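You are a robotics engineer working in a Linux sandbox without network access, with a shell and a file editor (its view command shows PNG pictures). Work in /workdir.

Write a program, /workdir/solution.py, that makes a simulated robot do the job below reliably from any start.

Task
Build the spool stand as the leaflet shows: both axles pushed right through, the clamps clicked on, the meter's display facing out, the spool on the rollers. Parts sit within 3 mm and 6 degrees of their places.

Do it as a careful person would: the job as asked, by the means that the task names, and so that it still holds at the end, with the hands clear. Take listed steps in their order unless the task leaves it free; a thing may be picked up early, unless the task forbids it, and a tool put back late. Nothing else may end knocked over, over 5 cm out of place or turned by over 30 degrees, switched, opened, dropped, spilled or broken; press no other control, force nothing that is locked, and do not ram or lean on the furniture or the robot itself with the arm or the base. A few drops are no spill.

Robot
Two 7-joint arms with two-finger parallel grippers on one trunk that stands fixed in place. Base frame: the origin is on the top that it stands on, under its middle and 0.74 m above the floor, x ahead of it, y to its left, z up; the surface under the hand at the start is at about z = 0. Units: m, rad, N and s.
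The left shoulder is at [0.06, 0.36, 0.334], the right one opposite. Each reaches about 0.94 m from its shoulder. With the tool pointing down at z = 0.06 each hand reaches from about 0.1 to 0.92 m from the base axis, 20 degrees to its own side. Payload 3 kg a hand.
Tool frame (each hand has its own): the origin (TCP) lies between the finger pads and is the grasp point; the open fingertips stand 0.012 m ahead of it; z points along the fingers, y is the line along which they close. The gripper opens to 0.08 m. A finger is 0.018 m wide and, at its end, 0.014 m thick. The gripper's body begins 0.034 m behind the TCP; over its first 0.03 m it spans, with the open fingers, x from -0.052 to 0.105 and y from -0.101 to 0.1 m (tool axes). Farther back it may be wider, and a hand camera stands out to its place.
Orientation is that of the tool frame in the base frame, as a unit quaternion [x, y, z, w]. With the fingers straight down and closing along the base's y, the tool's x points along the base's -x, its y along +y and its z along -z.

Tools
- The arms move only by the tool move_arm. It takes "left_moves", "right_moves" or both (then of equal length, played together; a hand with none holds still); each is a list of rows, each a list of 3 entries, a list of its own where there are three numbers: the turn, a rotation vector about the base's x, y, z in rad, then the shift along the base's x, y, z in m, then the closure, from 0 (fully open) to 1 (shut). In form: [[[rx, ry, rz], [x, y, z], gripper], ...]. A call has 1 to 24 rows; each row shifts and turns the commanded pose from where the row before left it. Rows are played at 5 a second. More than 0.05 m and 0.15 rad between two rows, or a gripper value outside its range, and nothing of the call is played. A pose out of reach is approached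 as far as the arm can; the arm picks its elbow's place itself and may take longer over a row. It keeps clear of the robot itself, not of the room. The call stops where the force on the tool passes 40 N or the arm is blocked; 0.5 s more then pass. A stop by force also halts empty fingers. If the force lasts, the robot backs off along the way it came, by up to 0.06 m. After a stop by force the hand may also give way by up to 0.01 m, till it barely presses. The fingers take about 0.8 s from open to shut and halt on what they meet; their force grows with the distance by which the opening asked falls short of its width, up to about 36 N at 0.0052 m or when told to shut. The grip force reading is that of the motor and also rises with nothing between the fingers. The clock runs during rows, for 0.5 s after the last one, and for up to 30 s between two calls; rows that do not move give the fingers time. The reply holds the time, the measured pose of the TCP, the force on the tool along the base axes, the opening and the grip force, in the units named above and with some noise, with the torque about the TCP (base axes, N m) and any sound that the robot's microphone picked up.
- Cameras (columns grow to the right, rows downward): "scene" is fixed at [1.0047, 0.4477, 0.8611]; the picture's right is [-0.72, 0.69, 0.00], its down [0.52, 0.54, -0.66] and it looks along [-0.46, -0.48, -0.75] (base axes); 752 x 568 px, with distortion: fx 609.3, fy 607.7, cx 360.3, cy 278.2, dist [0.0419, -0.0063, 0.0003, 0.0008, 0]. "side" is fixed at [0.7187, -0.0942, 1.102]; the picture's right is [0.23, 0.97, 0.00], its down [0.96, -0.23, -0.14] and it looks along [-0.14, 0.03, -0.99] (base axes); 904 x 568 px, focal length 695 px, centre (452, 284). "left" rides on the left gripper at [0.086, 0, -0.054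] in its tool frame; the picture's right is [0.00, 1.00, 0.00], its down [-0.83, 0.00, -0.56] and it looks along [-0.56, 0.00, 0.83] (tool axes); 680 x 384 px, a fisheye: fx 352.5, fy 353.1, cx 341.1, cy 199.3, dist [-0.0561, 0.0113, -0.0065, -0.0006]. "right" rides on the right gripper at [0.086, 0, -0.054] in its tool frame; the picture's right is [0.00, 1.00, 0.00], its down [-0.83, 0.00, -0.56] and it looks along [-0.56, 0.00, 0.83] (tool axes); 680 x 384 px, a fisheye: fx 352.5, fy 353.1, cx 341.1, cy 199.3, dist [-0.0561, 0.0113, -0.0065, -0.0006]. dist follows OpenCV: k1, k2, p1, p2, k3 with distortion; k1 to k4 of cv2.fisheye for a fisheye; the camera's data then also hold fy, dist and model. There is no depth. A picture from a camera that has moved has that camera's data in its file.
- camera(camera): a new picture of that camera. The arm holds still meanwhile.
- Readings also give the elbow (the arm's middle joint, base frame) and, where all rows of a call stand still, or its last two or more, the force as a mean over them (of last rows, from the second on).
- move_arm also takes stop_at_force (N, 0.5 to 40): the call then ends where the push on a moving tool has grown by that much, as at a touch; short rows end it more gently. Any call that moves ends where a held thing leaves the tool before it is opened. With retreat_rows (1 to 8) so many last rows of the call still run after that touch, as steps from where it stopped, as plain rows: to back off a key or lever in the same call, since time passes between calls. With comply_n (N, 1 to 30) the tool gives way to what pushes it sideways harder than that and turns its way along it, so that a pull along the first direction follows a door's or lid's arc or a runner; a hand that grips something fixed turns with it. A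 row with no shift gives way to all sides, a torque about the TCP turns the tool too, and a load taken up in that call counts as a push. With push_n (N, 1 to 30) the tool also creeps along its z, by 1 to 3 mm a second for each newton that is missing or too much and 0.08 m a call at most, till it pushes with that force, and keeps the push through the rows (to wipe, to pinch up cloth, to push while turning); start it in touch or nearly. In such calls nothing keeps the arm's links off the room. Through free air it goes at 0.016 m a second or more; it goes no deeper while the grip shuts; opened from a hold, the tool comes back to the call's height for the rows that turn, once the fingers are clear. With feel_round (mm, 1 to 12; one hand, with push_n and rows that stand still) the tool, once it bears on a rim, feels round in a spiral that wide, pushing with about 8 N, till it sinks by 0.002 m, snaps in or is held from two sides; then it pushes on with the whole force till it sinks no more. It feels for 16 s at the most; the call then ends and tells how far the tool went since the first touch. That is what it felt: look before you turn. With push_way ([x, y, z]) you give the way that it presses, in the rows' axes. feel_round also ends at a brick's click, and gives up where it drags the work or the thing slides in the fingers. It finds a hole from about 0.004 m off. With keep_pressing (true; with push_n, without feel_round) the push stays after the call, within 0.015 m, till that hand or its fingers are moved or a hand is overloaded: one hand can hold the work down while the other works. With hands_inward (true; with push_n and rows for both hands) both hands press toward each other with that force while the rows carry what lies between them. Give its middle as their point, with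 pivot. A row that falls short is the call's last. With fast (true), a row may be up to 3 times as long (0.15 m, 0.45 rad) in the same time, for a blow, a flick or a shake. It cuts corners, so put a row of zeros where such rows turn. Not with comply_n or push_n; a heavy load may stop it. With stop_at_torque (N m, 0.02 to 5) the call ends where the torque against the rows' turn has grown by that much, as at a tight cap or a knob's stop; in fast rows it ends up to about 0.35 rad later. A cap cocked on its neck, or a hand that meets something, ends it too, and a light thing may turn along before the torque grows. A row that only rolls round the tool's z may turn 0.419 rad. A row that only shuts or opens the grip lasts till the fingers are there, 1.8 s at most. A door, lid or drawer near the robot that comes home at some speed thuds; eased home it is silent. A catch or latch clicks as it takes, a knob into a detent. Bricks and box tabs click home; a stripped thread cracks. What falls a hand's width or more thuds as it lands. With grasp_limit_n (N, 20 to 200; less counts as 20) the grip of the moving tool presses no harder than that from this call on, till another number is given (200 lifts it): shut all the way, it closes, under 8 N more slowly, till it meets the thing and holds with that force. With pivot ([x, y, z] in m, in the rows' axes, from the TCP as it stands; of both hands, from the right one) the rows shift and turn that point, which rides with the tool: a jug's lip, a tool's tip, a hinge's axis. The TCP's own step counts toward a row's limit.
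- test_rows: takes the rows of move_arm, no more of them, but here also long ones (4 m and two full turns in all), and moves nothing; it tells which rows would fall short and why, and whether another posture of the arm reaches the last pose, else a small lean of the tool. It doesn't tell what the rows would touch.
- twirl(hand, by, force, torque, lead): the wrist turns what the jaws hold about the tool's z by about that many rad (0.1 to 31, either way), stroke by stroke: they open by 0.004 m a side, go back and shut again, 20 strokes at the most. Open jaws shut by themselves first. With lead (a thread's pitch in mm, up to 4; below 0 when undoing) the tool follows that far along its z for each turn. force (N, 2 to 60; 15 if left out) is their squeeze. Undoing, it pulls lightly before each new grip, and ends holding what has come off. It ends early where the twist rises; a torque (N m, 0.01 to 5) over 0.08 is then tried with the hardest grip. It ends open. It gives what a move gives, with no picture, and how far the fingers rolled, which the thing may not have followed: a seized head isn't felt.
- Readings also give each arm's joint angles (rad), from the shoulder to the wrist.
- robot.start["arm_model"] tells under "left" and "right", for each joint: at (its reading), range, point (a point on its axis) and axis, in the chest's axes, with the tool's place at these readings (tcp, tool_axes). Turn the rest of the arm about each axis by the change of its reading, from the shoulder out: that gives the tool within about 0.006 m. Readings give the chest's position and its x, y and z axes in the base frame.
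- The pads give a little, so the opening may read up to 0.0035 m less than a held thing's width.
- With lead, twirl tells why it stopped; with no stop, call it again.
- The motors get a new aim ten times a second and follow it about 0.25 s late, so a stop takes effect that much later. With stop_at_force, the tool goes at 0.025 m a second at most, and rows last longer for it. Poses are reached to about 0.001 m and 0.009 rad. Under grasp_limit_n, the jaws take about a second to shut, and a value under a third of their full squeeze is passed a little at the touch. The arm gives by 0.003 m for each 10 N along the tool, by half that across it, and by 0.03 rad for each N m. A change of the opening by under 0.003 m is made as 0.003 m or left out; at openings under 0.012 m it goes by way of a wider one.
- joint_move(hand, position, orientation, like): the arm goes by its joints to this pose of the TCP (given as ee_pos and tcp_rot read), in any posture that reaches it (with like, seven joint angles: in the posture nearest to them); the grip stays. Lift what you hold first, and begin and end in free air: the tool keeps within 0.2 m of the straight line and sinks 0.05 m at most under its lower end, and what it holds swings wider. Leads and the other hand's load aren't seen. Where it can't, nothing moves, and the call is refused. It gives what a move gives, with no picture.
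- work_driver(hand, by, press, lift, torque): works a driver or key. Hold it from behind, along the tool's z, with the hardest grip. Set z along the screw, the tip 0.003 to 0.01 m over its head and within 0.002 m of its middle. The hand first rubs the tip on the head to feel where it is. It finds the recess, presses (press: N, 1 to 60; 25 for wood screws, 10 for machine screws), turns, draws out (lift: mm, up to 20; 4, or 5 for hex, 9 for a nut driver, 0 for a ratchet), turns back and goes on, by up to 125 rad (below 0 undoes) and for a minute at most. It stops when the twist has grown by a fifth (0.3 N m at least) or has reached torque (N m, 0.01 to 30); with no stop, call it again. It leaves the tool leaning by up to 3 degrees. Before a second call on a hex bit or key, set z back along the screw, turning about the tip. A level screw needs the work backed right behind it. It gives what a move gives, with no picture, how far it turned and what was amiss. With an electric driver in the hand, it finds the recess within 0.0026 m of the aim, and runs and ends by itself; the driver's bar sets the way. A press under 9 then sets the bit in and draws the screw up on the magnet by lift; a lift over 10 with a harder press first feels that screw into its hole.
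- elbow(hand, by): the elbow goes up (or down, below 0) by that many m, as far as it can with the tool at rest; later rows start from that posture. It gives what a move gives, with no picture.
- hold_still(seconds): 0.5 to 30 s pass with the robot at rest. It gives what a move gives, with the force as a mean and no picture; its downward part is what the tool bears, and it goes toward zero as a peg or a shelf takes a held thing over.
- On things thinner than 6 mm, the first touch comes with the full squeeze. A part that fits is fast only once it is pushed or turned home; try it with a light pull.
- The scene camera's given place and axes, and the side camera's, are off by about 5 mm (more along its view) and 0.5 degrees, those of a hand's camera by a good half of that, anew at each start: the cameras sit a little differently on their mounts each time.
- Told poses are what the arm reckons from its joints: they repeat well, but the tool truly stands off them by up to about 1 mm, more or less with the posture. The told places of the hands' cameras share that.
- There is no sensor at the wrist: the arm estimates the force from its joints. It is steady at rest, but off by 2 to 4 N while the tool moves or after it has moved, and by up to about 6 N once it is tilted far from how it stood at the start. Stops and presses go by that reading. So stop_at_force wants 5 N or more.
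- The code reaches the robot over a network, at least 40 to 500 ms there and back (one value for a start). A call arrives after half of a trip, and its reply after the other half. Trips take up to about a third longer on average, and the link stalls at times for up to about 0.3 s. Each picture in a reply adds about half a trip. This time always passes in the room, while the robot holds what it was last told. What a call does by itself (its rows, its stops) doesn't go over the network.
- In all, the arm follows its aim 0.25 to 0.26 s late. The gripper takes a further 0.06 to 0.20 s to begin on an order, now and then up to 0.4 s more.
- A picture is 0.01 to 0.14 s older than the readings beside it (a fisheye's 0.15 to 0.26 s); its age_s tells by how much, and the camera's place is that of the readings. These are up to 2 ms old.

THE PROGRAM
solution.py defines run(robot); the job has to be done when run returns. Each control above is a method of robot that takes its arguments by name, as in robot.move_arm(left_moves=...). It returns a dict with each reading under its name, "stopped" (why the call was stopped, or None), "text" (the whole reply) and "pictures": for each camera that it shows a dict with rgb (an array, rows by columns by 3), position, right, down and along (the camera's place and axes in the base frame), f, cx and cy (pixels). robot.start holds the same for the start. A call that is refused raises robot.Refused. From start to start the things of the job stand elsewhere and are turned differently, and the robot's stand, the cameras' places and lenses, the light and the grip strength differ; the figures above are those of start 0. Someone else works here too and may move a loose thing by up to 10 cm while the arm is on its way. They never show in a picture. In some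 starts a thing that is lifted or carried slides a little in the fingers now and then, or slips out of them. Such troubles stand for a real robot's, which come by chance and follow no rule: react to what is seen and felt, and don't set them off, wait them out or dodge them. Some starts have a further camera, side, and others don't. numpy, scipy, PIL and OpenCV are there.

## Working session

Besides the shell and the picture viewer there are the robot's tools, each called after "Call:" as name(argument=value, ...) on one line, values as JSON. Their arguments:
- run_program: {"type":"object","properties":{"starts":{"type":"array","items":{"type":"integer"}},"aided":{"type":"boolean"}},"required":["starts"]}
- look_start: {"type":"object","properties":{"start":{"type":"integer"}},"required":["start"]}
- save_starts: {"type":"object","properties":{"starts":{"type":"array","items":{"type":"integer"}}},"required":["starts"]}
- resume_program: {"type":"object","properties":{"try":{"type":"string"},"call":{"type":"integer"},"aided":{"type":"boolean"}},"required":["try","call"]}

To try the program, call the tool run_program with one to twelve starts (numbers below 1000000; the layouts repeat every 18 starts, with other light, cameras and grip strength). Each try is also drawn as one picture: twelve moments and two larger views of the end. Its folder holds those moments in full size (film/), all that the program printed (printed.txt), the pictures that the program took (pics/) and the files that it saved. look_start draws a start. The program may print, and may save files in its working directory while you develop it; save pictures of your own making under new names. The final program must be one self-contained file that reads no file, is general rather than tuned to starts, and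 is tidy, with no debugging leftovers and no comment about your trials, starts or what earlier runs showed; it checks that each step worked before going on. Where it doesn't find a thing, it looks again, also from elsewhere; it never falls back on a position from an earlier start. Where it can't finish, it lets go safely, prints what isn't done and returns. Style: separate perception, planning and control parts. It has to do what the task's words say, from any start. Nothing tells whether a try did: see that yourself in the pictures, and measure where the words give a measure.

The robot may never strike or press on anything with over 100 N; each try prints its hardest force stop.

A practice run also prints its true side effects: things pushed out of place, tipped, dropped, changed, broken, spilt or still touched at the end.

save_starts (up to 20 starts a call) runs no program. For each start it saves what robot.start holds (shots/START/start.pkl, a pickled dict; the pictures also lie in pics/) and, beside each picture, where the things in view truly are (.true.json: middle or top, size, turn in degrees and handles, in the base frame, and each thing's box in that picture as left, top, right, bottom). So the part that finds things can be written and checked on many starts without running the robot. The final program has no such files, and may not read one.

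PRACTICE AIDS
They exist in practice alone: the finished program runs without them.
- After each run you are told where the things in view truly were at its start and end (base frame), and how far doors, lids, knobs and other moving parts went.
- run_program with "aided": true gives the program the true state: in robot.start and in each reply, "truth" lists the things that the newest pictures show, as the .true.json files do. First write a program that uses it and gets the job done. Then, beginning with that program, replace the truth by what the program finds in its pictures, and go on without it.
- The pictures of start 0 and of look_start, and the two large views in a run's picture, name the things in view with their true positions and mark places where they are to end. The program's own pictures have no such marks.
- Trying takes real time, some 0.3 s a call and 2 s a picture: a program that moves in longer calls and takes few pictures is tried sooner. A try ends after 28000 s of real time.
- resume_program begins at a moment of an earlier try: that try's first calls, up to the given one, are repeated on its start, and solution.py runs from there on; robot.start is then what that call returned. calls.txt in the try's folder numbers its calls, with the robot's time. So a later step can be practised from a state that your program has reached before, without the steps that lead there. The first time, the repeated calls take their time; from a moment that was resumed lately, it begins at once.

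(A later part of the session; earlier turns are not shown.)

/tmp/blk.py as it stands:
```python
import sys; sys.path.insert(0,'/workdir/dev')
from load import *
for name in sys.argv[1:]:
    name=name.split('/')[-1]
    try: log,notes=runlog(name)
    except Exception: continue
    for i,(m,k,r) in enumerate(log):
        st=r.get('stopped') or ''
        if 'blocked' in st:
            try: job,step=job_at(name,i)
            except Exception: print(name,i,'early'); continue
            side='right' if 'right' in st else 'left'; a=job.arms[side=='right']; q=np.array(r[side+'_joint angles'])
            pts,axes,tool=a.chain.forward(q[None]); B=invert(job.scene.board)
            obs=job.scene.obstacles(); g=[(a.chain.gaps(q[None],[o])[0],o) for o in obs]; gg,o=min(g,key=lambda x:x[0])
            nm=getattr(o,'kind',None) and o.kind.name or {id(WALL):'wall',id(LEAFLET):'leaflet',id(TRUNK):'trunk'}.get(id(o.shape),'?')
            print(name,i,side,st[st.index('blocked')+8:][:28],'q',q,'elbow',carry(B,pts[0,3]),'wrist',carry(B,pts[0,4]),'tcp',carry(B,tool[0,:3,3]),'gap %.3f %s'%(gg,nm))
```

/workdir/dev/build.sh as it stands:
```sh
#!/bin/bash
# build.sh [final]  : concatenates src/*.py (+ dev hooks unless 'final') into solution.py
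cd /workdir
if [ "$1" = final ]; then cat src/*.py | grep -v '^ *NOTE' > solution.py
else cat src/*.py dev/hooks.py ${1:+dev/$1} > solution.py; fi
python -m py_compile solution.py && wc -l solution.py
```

View /tmp/s.png

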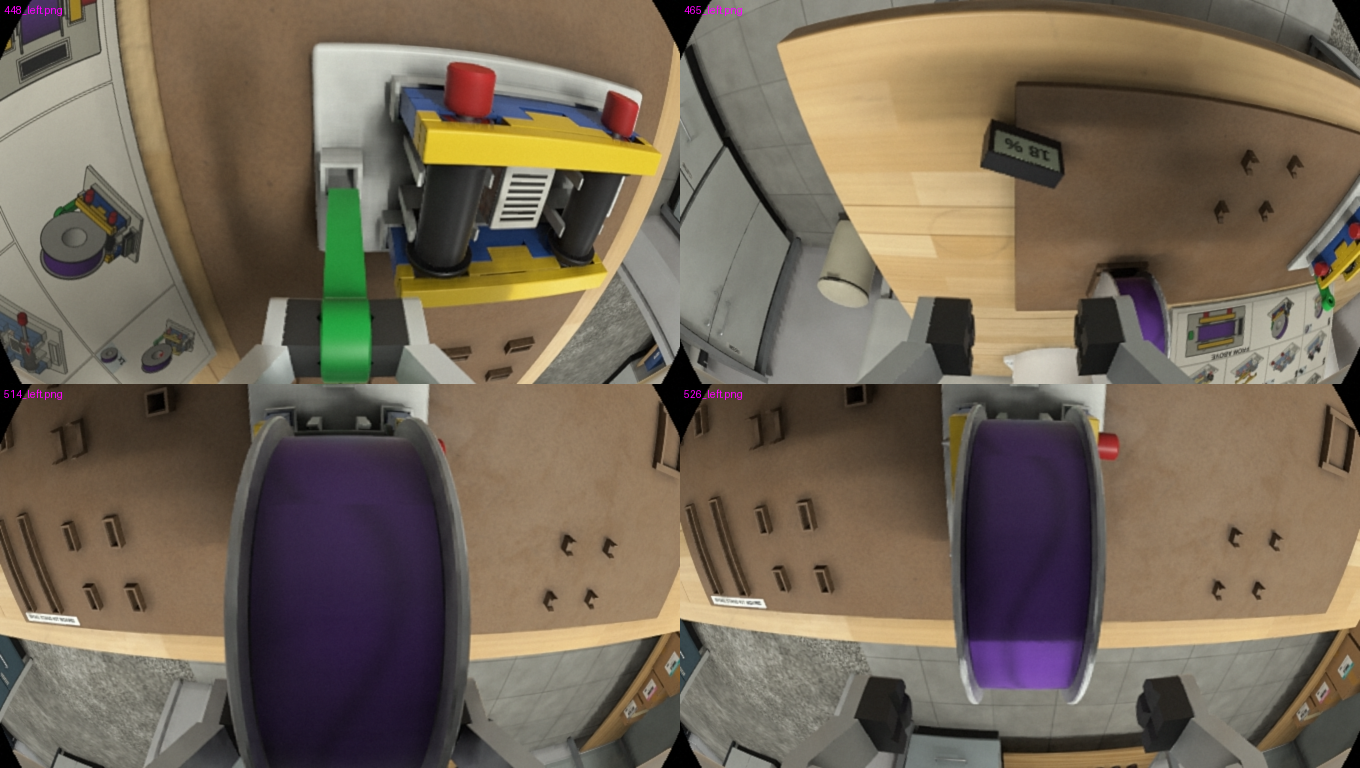

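```bash
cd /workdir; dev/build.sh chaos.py
```

```text
2492 solution.py
```

Call:
run_program(starts=[36,37,38,40,42,45,49,83], aided=true)

```text
start 36: the program ran to its end; ended at 1959 s after 823 calls; force stops 0; side effects: none; picture: runs/042_start36/film.png
truly, at the start (base frame, m): side cheek middle [0.55, -0.405, 0.027], turned 90.0 degrees; side cheek middle [0.55, -0.343, 0.027], turned 90.0 degrees; red bearing middle [0.589, -0.265, 0.019], turned 0.0 degrees; red bearing middle [0.589, -0.205, 0.019], turned 0.0 degrees; red bearing middle [0.519, -0.265, 0.019], turned 0.0 degrees; red bearing middle [0.519, -0.205, 0.019], turned 0.0 degrees; flanged roller middle [0.429, -0.235, 0.026], turned 0.0 degrees; knobbed axle middle [0.594, 0.222, 0.021], turned 0.0 degrees; flanged roller middle [0.359, -0.235, 0.026], turned 0.0 degrees; knobbed axle middle [0.534, 0.222, 0.021], turned 0.0 degrees; desiccant cartridge middle [0.57, -0.135, 0.022], turned 90.0 degrees; humidity meter middle [0.553, 0.408, 0.024], turned 125.0 degrees; filament guide middle [0.42, -0.135, 0.048], turned 90.0 degrees; sample spool middle [0.41, 0.32, 0.08], turned -142.0 degrees; bearing clamp middle [0.395, -0.405, 0.022], turned 90.0 degrees; bearing clamp middle [0.395, -0.343, 0.022], turned 90.0 degrees
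truly, at the end (base frame, m): side cheek middle [0.5, -0.046, 0.036], turned 90.0 degrees; side cheek middle [0.5, 0.026, 0.036], turned -90.0 degrees; red bearing middle [0.54, -0.046, 0.052], turned 0.0 degrees; red bearing middle [0.54, 0.026, 0.052], turned 0.0 degrees; red bearing middle [0.46, -0.046, 0.052], turned 0.0 degrees; red bearing middle [0.46, 0.026, 0.052], turned 0.0 degrees; flanged roller middle [0.459, -0.01, 0.051], turned -180.0 degrees; knobbed axle middle [0.54, -0.007, 0.051], turned -4.0 degrees; flanged roller middle [0.541, -0.011, 0.051], turned -180.0 degrees; knobbed axle middle [0.46, -0.006, 0.051], turned 0.0 degrees; desiccant cartridge middle [0.5, -0.01, 0.032], turned 89.0 degrees; humidity meter middle [0.583, -0.01, 0.034], turned 90.0 degrees; filament guide middle [0.415, -0.01, 0.058], turned 90.0 degrees; sample spool middle [0.5, -0.01, 0.122], turned 0.0 degrees; bearing clamp middle [0.5, -0.046, 0.058], turned 90.0 degrees; bearing clamp middle [0.5, 0.026, 0.058], turned 90.0 degrees
axle: the axle is not where it was
clamp: the clamp is not where it was
clamp: the clamp has slid in the hand
calls 823 pics 160 cpu 335

start 37: the program ran to its end; ended at 1943 s after 988 calls; force stops 0; side effects: none; picture: runs/042_start37/film.png
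truly, at the start (base frame, m): side cheek middle [0.55, -0.405, 0.027], turned 90.0 degrees; side cheek middle [0.55, -0.343, 0.027], turned 90.0 degrees; red bearing middle [0.589, -0.265, 0.019], turned 0.0 degrees; red bearing middle [0.589, -0.205, 0.019], turned 0.0 degrees; red bearing middle [0.519, -0.265, 0.019], turned 0.0 degrees; red bearing middle [0.519, -0.205, 0.019], turned 0.0 degrees; flanged roller middle [0.429, -0.235, 0.026], turned 0.0 degrees; knobbed axle middle [0.594, 0.222, 0.021], turned 0.0 degrees; flanged roller middle [0.359, -0.235, 0.026], turned 0.0 degrees; knobbed axle middle [0.534, 0.222, 0.021], turned 0.0 degrees; desiccant cartridge middle [0.57, -0.135, 0.022], turned 90.0 degrees; humidity meter middle [0.638, 0.439, 0.022], turned 65.0 degrees; filament guide middle [0.42, -0.135, 0.048], turned 90.0 degrees; sample spool middle [0.41, 0.32, 0.08], turned -137.0 degrees; bearing clamp middle [0.395, -0.405, 0.022], turned 90.0 degrees; bearing clamp middle [0.395, -0.343, 0.022], turned 90.0 degrees
truly, at the end (base frame, m): side cheek middle [0.5, -0.046, 0.037], turned 90.0 degrees; side cheek middle [0.5, 0.026, 0.037], turned 90.0 degrees; red bearing middle [0.54, -0.046, 0.052], turned 1.0 degrees; red bearing middle [0.54, 0.026, 0.052], turned 0.0 degrees; red bearing middle [0.46, -0.046, 0.052], turned 0.0 degrees; red bearing middle [0.461, 0.026, 0.052], turned 0.0 degrees; flanged roller middle [0.46, -0.01, 0.051], turned -1.0 degrees; knobbed axle middle [0.54, -0.006, 0.051], turned -1.0 degrees; flanged roller middle [0.54, -0.01, 0.051], turned 180.0 degrees; knobbed axle middle [0.46, -0.006, 0.051], turned -1.0 degrees; desiccant cartridge middle [0.5, -0.01, 0.032], turned 90.0 degrees; humidity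 meter middle [0.638, 0.44, 0.022], turned 64.0 degrees; filament guide middle [0.418, -0.062, 0.058], turned 90.0 degrees; sample spool middle [0.41, 0.32, 0.08], turned -1.0 degrees; bearing clamp middle [0.5, -0.046, 0.058], turned 90.0 degrees; bearing clamp middle [0.5, 0.026, 0.058], turned -90.0 degrees
roller: the right hand missed the roller
clamp: the right hand missed the clamp
guide: the guide is not where it was
Traceback (most recent call last):
  File "solution.py", line 2419, in run
    try: _run(_Rec(robot))
         ~~~~^^^^^^^^^^^^^
  File "solution.py", line 2392, in run
    job.build()
    ~~~~~~~~~^^
  File "solution.py", line 2375, in build
    self.carry_out(step)
    ~~~~~~~~~~~~~~^^^^^^
  File "solution.py", line 2477, in _co
    _carry_out(job, step)
    ~~~~~~~~~~^^^^^^^^^^^
  File "solution.py", line 2357, in carry_out
    self.advance(step)
    ~~~~~~~~~~~~^^^^^^
  File "solution.py", line 2436, in _w
    if len(_LOG) - _BEGAN.setdefault(step, len(_LOG)) > 420: raise Exception("dev: too many calls in step %d" % STEPS.index(step))
                                                             ^^^^^^^^^^^^^^^^^^^^^^^^^^^^^^^^^^^^^^^^^^^^^^^^^^^^^^^^^^^^^^^^^^^^^
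Exception: dev: too many calls in step 13

calls 988 pics 205 cpu 339

start 38: the program ran to its end; ended at 2224 s after 1183 calls; force stops 0; side effects: none; picture: runs/042_start38/film.png
truly, at the start (base frame, m): side cheek middle [0.55, -0.405, 0.027], turned 90.0 degrees; side cheek middle [0.55, -0.343, 0.027], turned 90.0 degrees; red bearing middle [0.589, -0.265, 0.019], turned 0.0 degrees; red bearing middle [0.589, -0.205, 0.019], turned 0.0 degrees; red bearing middle [0.519, -0.265, 0.019], turned 0.0 degrees; red bearing middle [0.519, -0.205, 0.019], turned 0.0 degrees; flanged roller middle [0.429, -0.235, 0.026], turned 0.0 degrees; knobbed axle middle [0.594, 0.222, 0.021], turned 0.0 degrees; flanged roller middle [0.359, -0.235, 0.026], turned 0.0 degrees; knobbed axle middle [0.534, 0.222, 0.021], turned 0.0 degrees; desiccant cartridge middle [0.57, -0.135, 0.022], turned 90.0 degrees; humidity meter middle [0.602, 0.447, 0.021], turned -90.0 degrees; filament guide middle [0.42, -0.135, 0.048], turned 90.0 degrees; sample spool middle [0.41, 0.32, 0.08], turned -144.0 degrees; bearing clamp middle [0.395, -0.405, 0.022], turned 90.0 degrees; bearing clamp middle [0.395, -0.343, 0.022], turned 90.0 degrees
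truly, at the end (base frame, m): side cheek middle [0.5, -0.046, 0.036], turned -90.0 degrees; side cheek middle [0.501, 0.026, 0.036], turned -90.0 degrees; red bearing middle [0.54, -0.047, 0.052], turned 0.0 degrees; red bearing middle [0.541, 0.026, 0.052], turned -1.0 degrees; red bearing middle [0.46, -0.046, 0.052], turned -1.0 degrees; red bearing middle [0.46, 0.026, 0.052], turned -1.0 degrees; flanged roller middle [0.46, -0.01, 0.051], turned 0.0 degrees; knobbed axle middle [0.541, -0.007, 0.051], turned -1.0 degrees; flanged roller middle [0.541, -0.011, 0.051], turned 180.0 degrees; knobbed axle middle [0.46, -0.006, 0.051], turned -1.0 degrees; desiccant cartridge middle [0.501, -0.01, 0.032], turned 90.0 degrees; humidity meter middle [0.583, -0.011, 0.034], turned 89.0 degrees; filament guide middle [0.415, -0.01, 0.058], turned 90.0 degrees; sample spool middle [0.5, -0.01, 0.122], turned 180.0 degrees; bearing clamp middle [0.5, -0.046, 0.058], turned -90.0 degrees; bearing clamp middle [0.501, 0.026, 0.058], turned -90.0 degrees
cartridge: the cartridge did not go in
cheek: the right arm was stopped in row 14 (right hand): the arm was blocked (forearm on something outside); the commanded pose is now the measured one
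clamp: the clamp did not go in
guide: the right hand missed the guide
spool: the spool is not where it was
spool: the spool has slid in the hand
calls 1183 pics 199 cpu 406

start 40: the program ran to its end; ended at 1162 s after 660 calls; force stops 0; side effects: none; picture: runs/042_start40/film.png
truly, at the start (base frame, m): side cheek middle [0.55, -0.405, 0.027], turned 90.0 degrees; side cheek middle [0.55, -0.343, 0.027], turned 90.0 degrees; red bearing middle [0.589, -0.265, 0.019], turned 0.0 degrees; red bearing middle [0.589, -0.205, 0.019], turned 0.0 degrees; red bearing middle [0.519, -0.265, 0.019], turned 0.0 degrees; red bearing middle [0.519, -0.205, 0.019], turned 0.0 degrees; flanged roller middle [0.429, -0.235, 0.026], turned 0.0 degrees; knobbed axle middle [0.594, 0.222, 0.021], turned 0.0 degrees; flanged roller middle [0.359, -0.235, 0.026], turned 0.0 degrees; knobbed axle middle [0.534, 0.222, 0.021], turned 0.0 degrees; desiccant cartridge middle [0.57, -0.135, 0.022], turned 90.0 degrees; humidity meter middle [0.609, 0.412, 0.024], turned -4.0 degrees; filament guide middle [0.42, -0.135, 0.048], turned 90.0 degrees; sample spool middle [0.41, 0.32, 0.08], turned -140.0 degrees; bearing clamp middle [0.395, -0.405, 0.022], turned 90.0 degrees; bearing clamp middle [0.395, -0.343, 0.022], turned 90.0 degrees
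truly, at the end (base frame, m): side cheek middle [0.5, -0.046, 0.036], turned 90.0 degrees; side cheek middle [0.5, 0.026, 0.036], turned 90.0 degrees; red bearing middle [0.54, -0.047, 0.052], turned 0.0 degrees; red bearing middle [0.541, 0.026, 0.052], turned 0.0 degrees; red bearing middle [0.459, -0.046, 0.052], turned 0.0 degrees; red bearing middle [0.46, 0.026, 0.052], turned 0.0 degrees; flanged roller middle [0.459, -0.01, 0.051], turned 0.0 degrees; knobbed axle middle [0.541, -0.007, 0.051], turned 0.0 degrees; flanged roller middle [0.541, -0.01, 0.051], turned 0.0 degrees; knobbed axle middle [0.46, -0.006, 0.051], turned 0.0 degrees; desiccant cartridge middle [0.5, -0.01, 0.032], turned 90.0 degrees; humidity meter middle [0.583, -0.01, 0.034], turned 89.0 degrees; filament guide middle [0.415, -0.01, 0.058], turned 90.0 degrees; sample spool middle [0.5, -0.009, 0.122], turned 0.0 degrees; bearing clamp middle [0.5, -0.046, 0.058], turned 90.0 degrees; bearing clamp middle [0.5, 0.026, 0.058], turned 90.0 degrees
bearing: the right hand missed the bearing
calls 660 pics 128 cpu 220

start 42: the program ran to its end; ended at 1615 s after 846 calls; force stops 0; side effects: none; picture: runs/042_start42/film.png
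truly, at the start (base frame, m): side cheek middle [0.624, -0.448, 0.027], turned 5.0 degrees; side cheek middle [0.55, -0.343, 0.027], turned 90.0 degrees; red bearing middle [0.589, -0.265, 0.019], turned 0.0 degrees; red bearing middle [0.589, -0.205, 0.019], turned 0.0 degrees; red bearing middle [0.519, -0.265, 0.019], turned 0.0 degrees; red bearing middle [0.519, -0.205, 0.019], turned 0.0 degrees; flanged roller middle [0.429, -0.235, 0.026], turned 0.0 degrees; knobbed axle middle [0.594, 0.222, 0.021], turned 0.0 degrees; flanged roller middle [0.359, -0.235, 0.026], turned 0.0 degrees; knobbed axle middle [0.534, 0.222, 0.021], turned 0.0 degrees; desiccant cartridge middle [0.57, -0.135, 0.022], turned 90.0 degrees; humidity meter middle [0.5, 0.46, 0.016], turned -58.0 degrees; filament guide middle [0.42, -0.135, 0.048], turned 90.0 degrees; sample spool middle [0.41, 0.32, 0.08], turned -3.0 degrees; bearing clamp middle [0.395, -0.405, 0.022], turned 90.0 degrees; bearing clamp middle [0.395, -0.343, 0.022], turned 90.0 degrees
truly, at the end (base frame, m): side cheek middle [0.5, -0.046, 0.036], turned -90.0 degrees; side cheek middle [0.5, 0.026, 0.036], turned 90.0 degrees; red bearing middle [0.54, -0.046, 0.052], turned 0.0 degrees; red bearing middle [0.541, 0.026, 0.052], turned -1.0 degrees; red bearing middle [0.46, -0.046, 0.052], turned 0.0 degrees; red bearing middle [0.46, 0.026, 0.052], turned -1.0 degrees; flanged roller middle [0.459, -0.01, 0.051], turned -180.0 degrees; knobbed axle middle [0.541, -0.006, 0.051], turned 180.0 degrees; flanged roller middle [0.541, -0.01, 0.051], turned -180.0 degrees; knobbed axle middle [0.46, -0.006, 0.051], turned -1.0 degrees; desiccant cartridge middle [0.5, -0.01, 0.032], turned 90.0 degrees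; humidity meter middle [0.583, -0.01, 0.034], turned 90.0 degrees; filament guide middle [0.415, -0.01, 0.058], turned 90.0 degrees; sample spool middle [0.5, -0.01, 0.122], turned 0.0 degrees; bearing clamp middle [0.5, -0.046, 0.058], turned 90.0 degrees; bearing clamp middle [0.5, 0.026, 0.058], turned 90.0 degrees
cartridge: the cartridge is not where it was
cartridge: the cartridge did not go in
calls 846 pics 149 cpu 275

start 45: the program ran to its end; ended at 1113 s after 598 calls; force stops 0; side effects: none; picture: runs/042_start45/film.png
truly, at the start (base frame, m): side cheek middle [0.55, -0.405, 0.027], turned 90.0 degrees; side cheek middle [0.623, -0.258, 0.027], turned -3.0 degrees; red bearing middle [0.589, -0.265, 0.019], turned 0.0 degrees; red bearing middle [0.589, -0.205, 0.019], turned 0.0 degrees; red bearing middle [0.519, -0.265, 0.019], turned 0.0 degrees; red bearing middle [0.519, -0.205, 0.019], turned 0.0 degrees; flanged roller middle [0.429, -0.235, 0.026], turned 0.0 degrees; knobbed axle middle [0.594, 0.222, 0.021], turned 0.0 degrees; flanged roller middle [0.359, -0.235, 0.026], turned 0.0 degrees; knobbed axle middle [0.534, 0.222, 0.021], turned 0.0 degrees; desiccant cartridge middle [0.57, -0.135, 0.022], turned 90.0 degrees; humidity meter middle [0.602, 0.425, 0.024], turned 68.0 degrees; filament guide middle [0.42, -0.135, 0.048], turned 90.0 degrees; sample spool middle [0.41, 0.32, 0.08], turned -134.0 degrees; bearing clamp middle [0.395, -0.405, 0.022], turned 90.0 degrees; bearing clamp middle [0.395, -0.343, 0.022], turned 90.0 degrees
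truly, at the end (base frame, m): side cheek middle [0.5, -0.046, 0.036], turned 90.0 degrees; side cheek middle [0.5, 0.026, 0.036], turned 90.0 degrees; red bearing middle [0.54, -0.046, 0.052], turned 0.0 degrees; red bearing middle [0.541, 0.026, 0.052], turned 0.0 degrees; red bearing middle [0.46, -0.046, 0.052], turned 0.0 degrees; red bearing middle [0.46, 0.026, 0.052], turned -1.0 degrees; flanged roller middle [0.46, -0.01, 0.051], turned -2.0 degrees; knobbed axle middle [0.54, -0.006, 0.051], turned 177.0 degrees; flanged roller middle [0.541, -0.01, 0.051], turned 0.0 degrees; knobbed axle middle [0.46, -0.006, 0.051], turned -1.0 degrees; desiccant cartridge middle [0.5, -0.01, 0.032], turned 90.0 degrees; humidity meter middle [0.583, -0.01, 0.034], turned 90.0 degrees; filament guide middle [0.415, -0.01, 0.058], turned 90.0 degrees; sample spool middle [0.5, -0.01, 0.122], turned 0.0 degrees; bearing clamp middle [0.5, -0.046, 0.058], turned 90.0 degrees; bearing clamp middle [0.5, 0.026, 0.058], turned 90.0 degrees
cheek: the cheek has moved
clamp: the clamp did not go in
calls 598 pics 120 cpu 197

start 49: the program ran to its end; ended at 772 s after 445 calls; force stops 0; side effects: none; picture: runs/042_start49/film.png
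truly, at the start (base frame, m): side cheek middle [0.55, -0.405, 0.027], turned 90.0 degrees; side cheek middle [0.55, -0.343, 0.027], turned 90.0 degrees; red bearing middle [0.589, -0.265, 0.019], turned 0.0 degrees; red bearing middle [0.589, -0.205, 0.019], turned 0.0 degrees; red bearing middle [0.519, -0.265, 0.019], turned 0.0 degrees; red bearing middle [0.519, -0.205, 0.019], turned 0.0 degrees; flanged roller middle [0.429, -0.235, 0.026], turned 0.0 degrees; knobbed axle middle [0.595, 0.221, 0.021], turned 0.0 degrees; flanged roller middle [0.359, -0.235, 0.026], turned 0.0 degrees; knobbed axle middle [0.535, 0.221, 0.021], turned 0.0 degrees; desiccant cartridge middle [0.57, -0.135, 0.022], turned 90.0 degrees; humidity meter middle [0.604, 0.371, 0.024], turned 31.0 degrees; filament guide middle [0.42, -0.135, 0.048], turned 90.0 degrees; sample spool middle [0.41, 0.32, 0.08], turned -141.0 degrees; bearing clamp middle [0.395, -0.405, 0.022], turned 90.0 degrees; bearing clamp middle [0.395, -0.343, 0.022], turned 90.0 degrees
truly, at the end (base frame, m): side cheek middle [0.5, -0.046, 0.037], turned -90.0 degrees; side cheek middle [0.5, 0.026, 0.037], turned 90.0 degrees; red bearing middle [0.539, -0.046, 0.052], turned 0.0 degrees; red bearing middle [0.539, 0.026, 0.052], turned 0.0 degrees; red bearing middle [0.46, -0.046, 0.052], turned 180.0 degrees; red bearing middle [0.459, 0.025, 0.052], turned 0.0 degrees; flanged roller middle [0.429, -0.235, 0.026], turned 0.0 degrees; knobbed axle middle [0.595, 0.221, 0.021], turned 0.0 degrees; flanged roller middle [0.359, -0.235, 0.026], turned 0.0 degrees; knobbed axle middle [0.535, 0.221, 0.021], turned 0.0 degrees; desiccant cartridge middle [0.5, -0.01, 0.032], turned 90.0 degrees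; humidity meter middle [0.604, 0.371, 0.024], turned 31.0 degrees; filament guide middle [0.42, -0.135, 0.048], turned 90.0 degrees; sample spool middle [0.41, 0.32, 0.08], turned -113.0 degrees; bearing clamp middle [0.395, -0.405, 0.022], turned 90.0 degrees; bearing clamp middle [0.395, -0.343, 0.022], turned 90.0 degrees
cheek: the right arm was stopped in row 7 (right hand): the arm was blocked; the commanded pose is now the measured one
roller: the left hand missed the roller
roller: the left arm fell short
Stopped: the roller could not be put in. Not done: roller, roller, axle, axle, clamp, clamp, guide, meter, spool.
calls 445 pics 63 cpu 195

start 83: the program ran to its end; ended at 2037 s after 858 calls; force stops 0; side effects: none; picture: runs/042_start83/film.png
truly, at the start (base frame, m): side cheek middle [0.55, -0.505, 0.027], turned 90.0 degrees; side cheek middle [0.55, -0.443, 0.027], turned 90.0 degrees; red bearing middle [0.589, -0.365, 0.019], turned 0.0 degrees; red bearing middle [0.589, -0.305, 0.019], turned 0.0 degrees; red bearing middle [0.519, -0.365, 0.019], turned 0.0 degrees; red bearing middle [0.519, -0.305, 0.019], turned 0.0 degrees; flanged roller middle [0.429, -0.335, 0.026], turned 0.0 degrees; knobbed axle middle [0.594, 0.122, 0.021], turned 0.0 degrees; flanged roller middle [0.359, -0.335, 0.026], turned 0.0 degrees; knobbed axle middle [0.534, 0.122, 0.021], turned 0.0 degrees; desiccant cartridge middle [0.57, -0.235, 0.022], turned 90.0 degrees; humidity meter middle [0.633, 0.249, 0.024], turned -145.0 degrees; filament guide middle [0.42, -0.235, 0.048], turned 90.0 degrees; sample spool middle [0.41, 0.22, 0.08], turned -140.0 degrees; bearing clamp middle [0.395, -0.505, 0.022], turned 90.0 degrees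; bearing clamp middle [0.395, -0.443, 0.022], turned 90.0 degrees
truly, at the end (base frame, m): side cheek middle [0.502, -0.147, 0.036], turned 90.0 degrees; side cheek middle [0.502, -0.075, 0.036], turned 90.0 degrees; red bearing middle [0.542, -0.147, 0.052], turned 0.0 degrees; red bearing middle [0.542, -0.075, 0.052], turned 0.0 degrees; red bearing middle [0.461, -0.147, 0.052], turned 0.0 degrees; red bearing middle [0.462, -0.074, 0.052], turned 180.0 degrees; flanged roller middle [0.461, -0.11, 0.051], turned 0.0 degrees; knobbed axle middle [0.542, -0.107, 0.051], turned -12.0 degrees; flanged roller middle [0.542, -0.111, 0.051], turned 180.0 degrees; knobbed axle middle [0.461, -0.106, 0.051], turned 0.0 degrees; desiccant cartridge middle [0.502, -0.111, 0.032], turned 90.0 degrees; humidity meter middle [0.585, -0.112, 0.034], turned 89.0 degrees; filament guide middle [0.417, -0.111, 0.058], turned 89.0 degrees; sample spool middle [0.502, -0.111, 0.122], turned 0.0 degrees; bearing clamp middle [0.502, -0.147, 0.058], turned 90.0 degrees; bearing clamp middle [0.502, -0.075, 0.058], turned 90.0 degrees
clamp: the clamp has slid in the hand
meter: the meter has slid in the hand
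calls 858 pics 157 cpu 379
```

```bash
cd /workdir && export OMP_NUM_THREADS=1 && python dev/story.py 042_start49; python dev/story.py 042_start49 7 | head -24; python /tmp/blk.py runs/042* | cut -c1-230
```

```text
0 cartridge 0:88 gY36 !slipped_out_of seated found gY36 seated
1 cheek 88:148 gY12 !slipped_out_of seated found gX47 seated
2 cheek 148:188 !arm_was_stoppe gY12 seated
7 roller 284:439 !hand_missed_th !arm_fell_short !arm_fell_short !arm_fell_short !arm_fell_short !arm_fell_short !arm_fell_short !arm_fell_short !arm_fell_short !arm_fell_short !arm_fell_short !arm_fell_short !arm_fell_short !arm_fell_short !arm_fell_short !arm_fell_short !arm_fell_short !arm_fell_short !arm_fell_short !arm_fell_short !arm_fell_
   291 confirm roller 0.91 0.82 T[ 429 -235   26] y0 t90 e[ 1.6 -1.6 -0.1]
   295 confirm roller 0.85 0.82 T[ 429 -235   26] y0 t90 e[-0.1 -2.3 -0.3]
   299 trouble the left hand missed the roller
   303 trouble the left arm fell short
   307 trouble the left arm fell short
   311 trouble the left arm fell short
   315 trouble the left arm fell short
   319 trouble the left arm fell short
   323 trouble the left arm fell short
   327 trouble the left arm fell short
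   331 trouble the left arm fell short
   335 trouble the left arm fell short
   339 trouble the left arm fell short
   343 trouble the left arm fell short
   347 trouble the left arm fell short
   351 trouble the left arm fell short
   355 trouble the left arm fell short
   359 trouble the left arm fell short
   363 trouble the left arm fell short
   367 trouble the left arm fell short
   371 trouble the left arm fell short
   375 trouble the left arm fell short
   379 trouble the left arm fell short
   383 trouble the left arm fell short
042_start38 213 right (forearm on something outsid q [-0.57  0.4   0.46  2.29 -0.36  0.51  0.22] elbow [-0.24 -0.42  0.6 ] wrist [ 0.02 -0.41  0.3 ] tcp [ 0.11 -0.39  0.1 ] gap -0.012 wall
042_start49 161 right  the commanded pose is now t q [-0.4   0.47  0.28  2.26 -0.33  0.43  0.14] elbow [-0.21 -0.41  0.58] wrist [ 0.02 -0.41  0.27] tcp [ 0.11 -0.39  0.06] gap -0.019 wall
```

```bash
cd /workdir && export OMP_NUM_THREADS=1 && python dev/story.py 042_start37 13 | head -30
```

```text
   555 confirm guide 0.93 0.93 T[ 420 -135   48] y90 t0 e[-0.6  0.  -0.2]
   559 confirm guide 0.97 1.00 T[ 420 -135   48] y90 t0 e[ 0.8  1.5 -0.2]
   564 grip l X12 spot(0, 0, 68) pose[ -0.   0.  71. 127. 127.  -0.]
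   566 drop 0
   566 trouble the guide slipped out of the hand
   569 seated guide 0.63  T[418 -62  58] y90 t0 e[-1.5 53.6 -1.1]
   595 found guide 0.77  T[418 -62  58] y90 t0 e[ 0.   1.1 -1.6]
   598 confirm guide 1.00 0.99 T[418 -62  58] y90 t0 e[-9.2  1.5 -9.9]
   602 confirm guide 0.73 -0.93 T[418 -62  58] y90 t0 e[-12.    1.2 -11.7]
   602 trouble the guide is not where it was
   608 seated guide 0.68  T[418 -62  58] y90 t0 e[-6.7 53.5  0.9]
   630 found guide 0.81  T[418 -62  58] y90 t0 e[-0.3  1.  -1.4]
   633 confirm guide 1.00 0.99 T[418 -62  58] y90 t0 e[-9.2  1.2 -9.9]
   636 confirm guide 0.77 -0.97 T[418 -62  58] y90 t0 e[-12.1   1.3 -12.5]
   636 trouble the guide is not where it was
   639 seated guide 0.62  T[418 -62  58] y90 t0 e[-3.3 53.9 -2.2]
   664 found guide 0.80  T[418 -62  58] y90 t0 e[-0.1  1.  -1.3]
   667 confirm guide 1.00 1.00 T[418 -62  58] y90 t0 e[-8.9  1.3 -9.9]
   670 confirm guide 0.74 -0.90 T[418 -62  58] y90 t0 e[-11.4   0.9 -11.7]
   670 trouble the guide is not where it was
   673 seated guide 0.59  T[418 -62  58] y90 t0 e[-3.4 53.6 -1.8]
   700 found guide 0.77  T[418 -62  58] y90 t0 e[-0.   1.3 -1.4]
   703 confirm guide 0.99 0.99 T[418 -62  58] y90 t0 e[-9.1  1.4 -9.9]
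   706 confirm guide 0.75 -0.95 T[418 -62  58] y90 t0 e[-11.9   1.4 -12.1]
   706 trouble the guide is not where it was
   709 seated guide 0.64  T[418 -62  58] y90 t0 e[-3.7 53.1 -0.7]
   734 found guide 0.78  T[418 -62  58] y90 t0 e[-0.2  0.8 -1.7]
   737 confirm guide 0.99 0.99 T[418 -62  58] y90 t0 e[-8.9  1.1 -9.9]
   740 confirm guide 0.79 -0.98 T[418 -62  58] y90 t0 e[-11.9   1.1 -12.9]
   740 trouble the guide is not where it was
```

View /workdir/runs/042_start49/film.png

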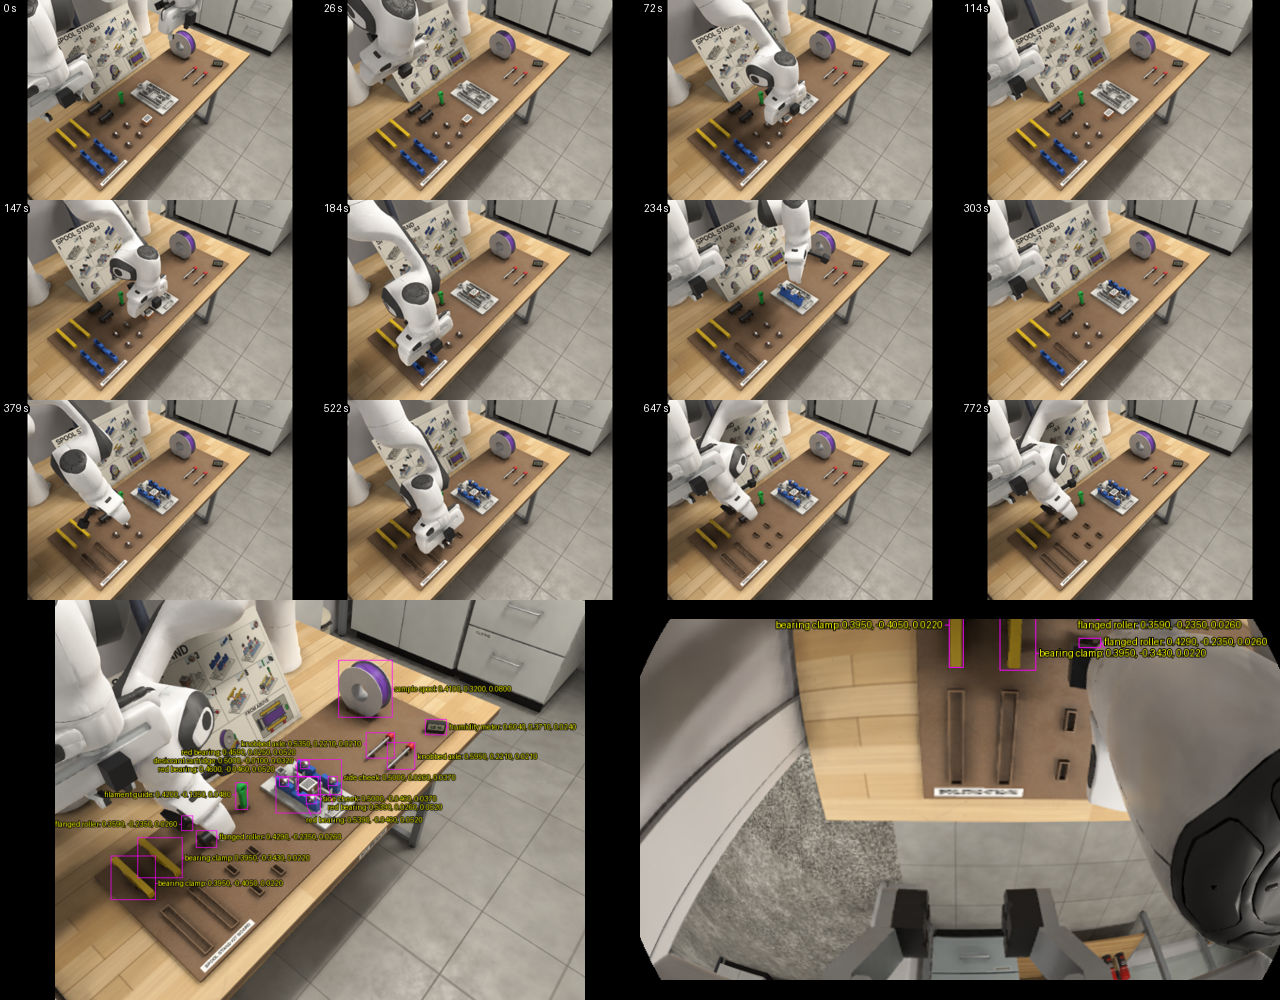

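```bash
cd /workdir; ls; wc -l src/*; diff -r src /tmp/src_041 && echo same
```

```text
__pycache__
dev
pics
runs
shots
solution.py
src
start0
   258 src/10_geometry.py
   236 src/20_kit.py
   130 src/30_camera.py
   226 src/40_search.py
   394 src/50_scene.py
    83 src/60_kinematics.py
   426 src/70_planning.py
   169 src/80_control.py
   475 src/90_job.py
  2397 total
same
```

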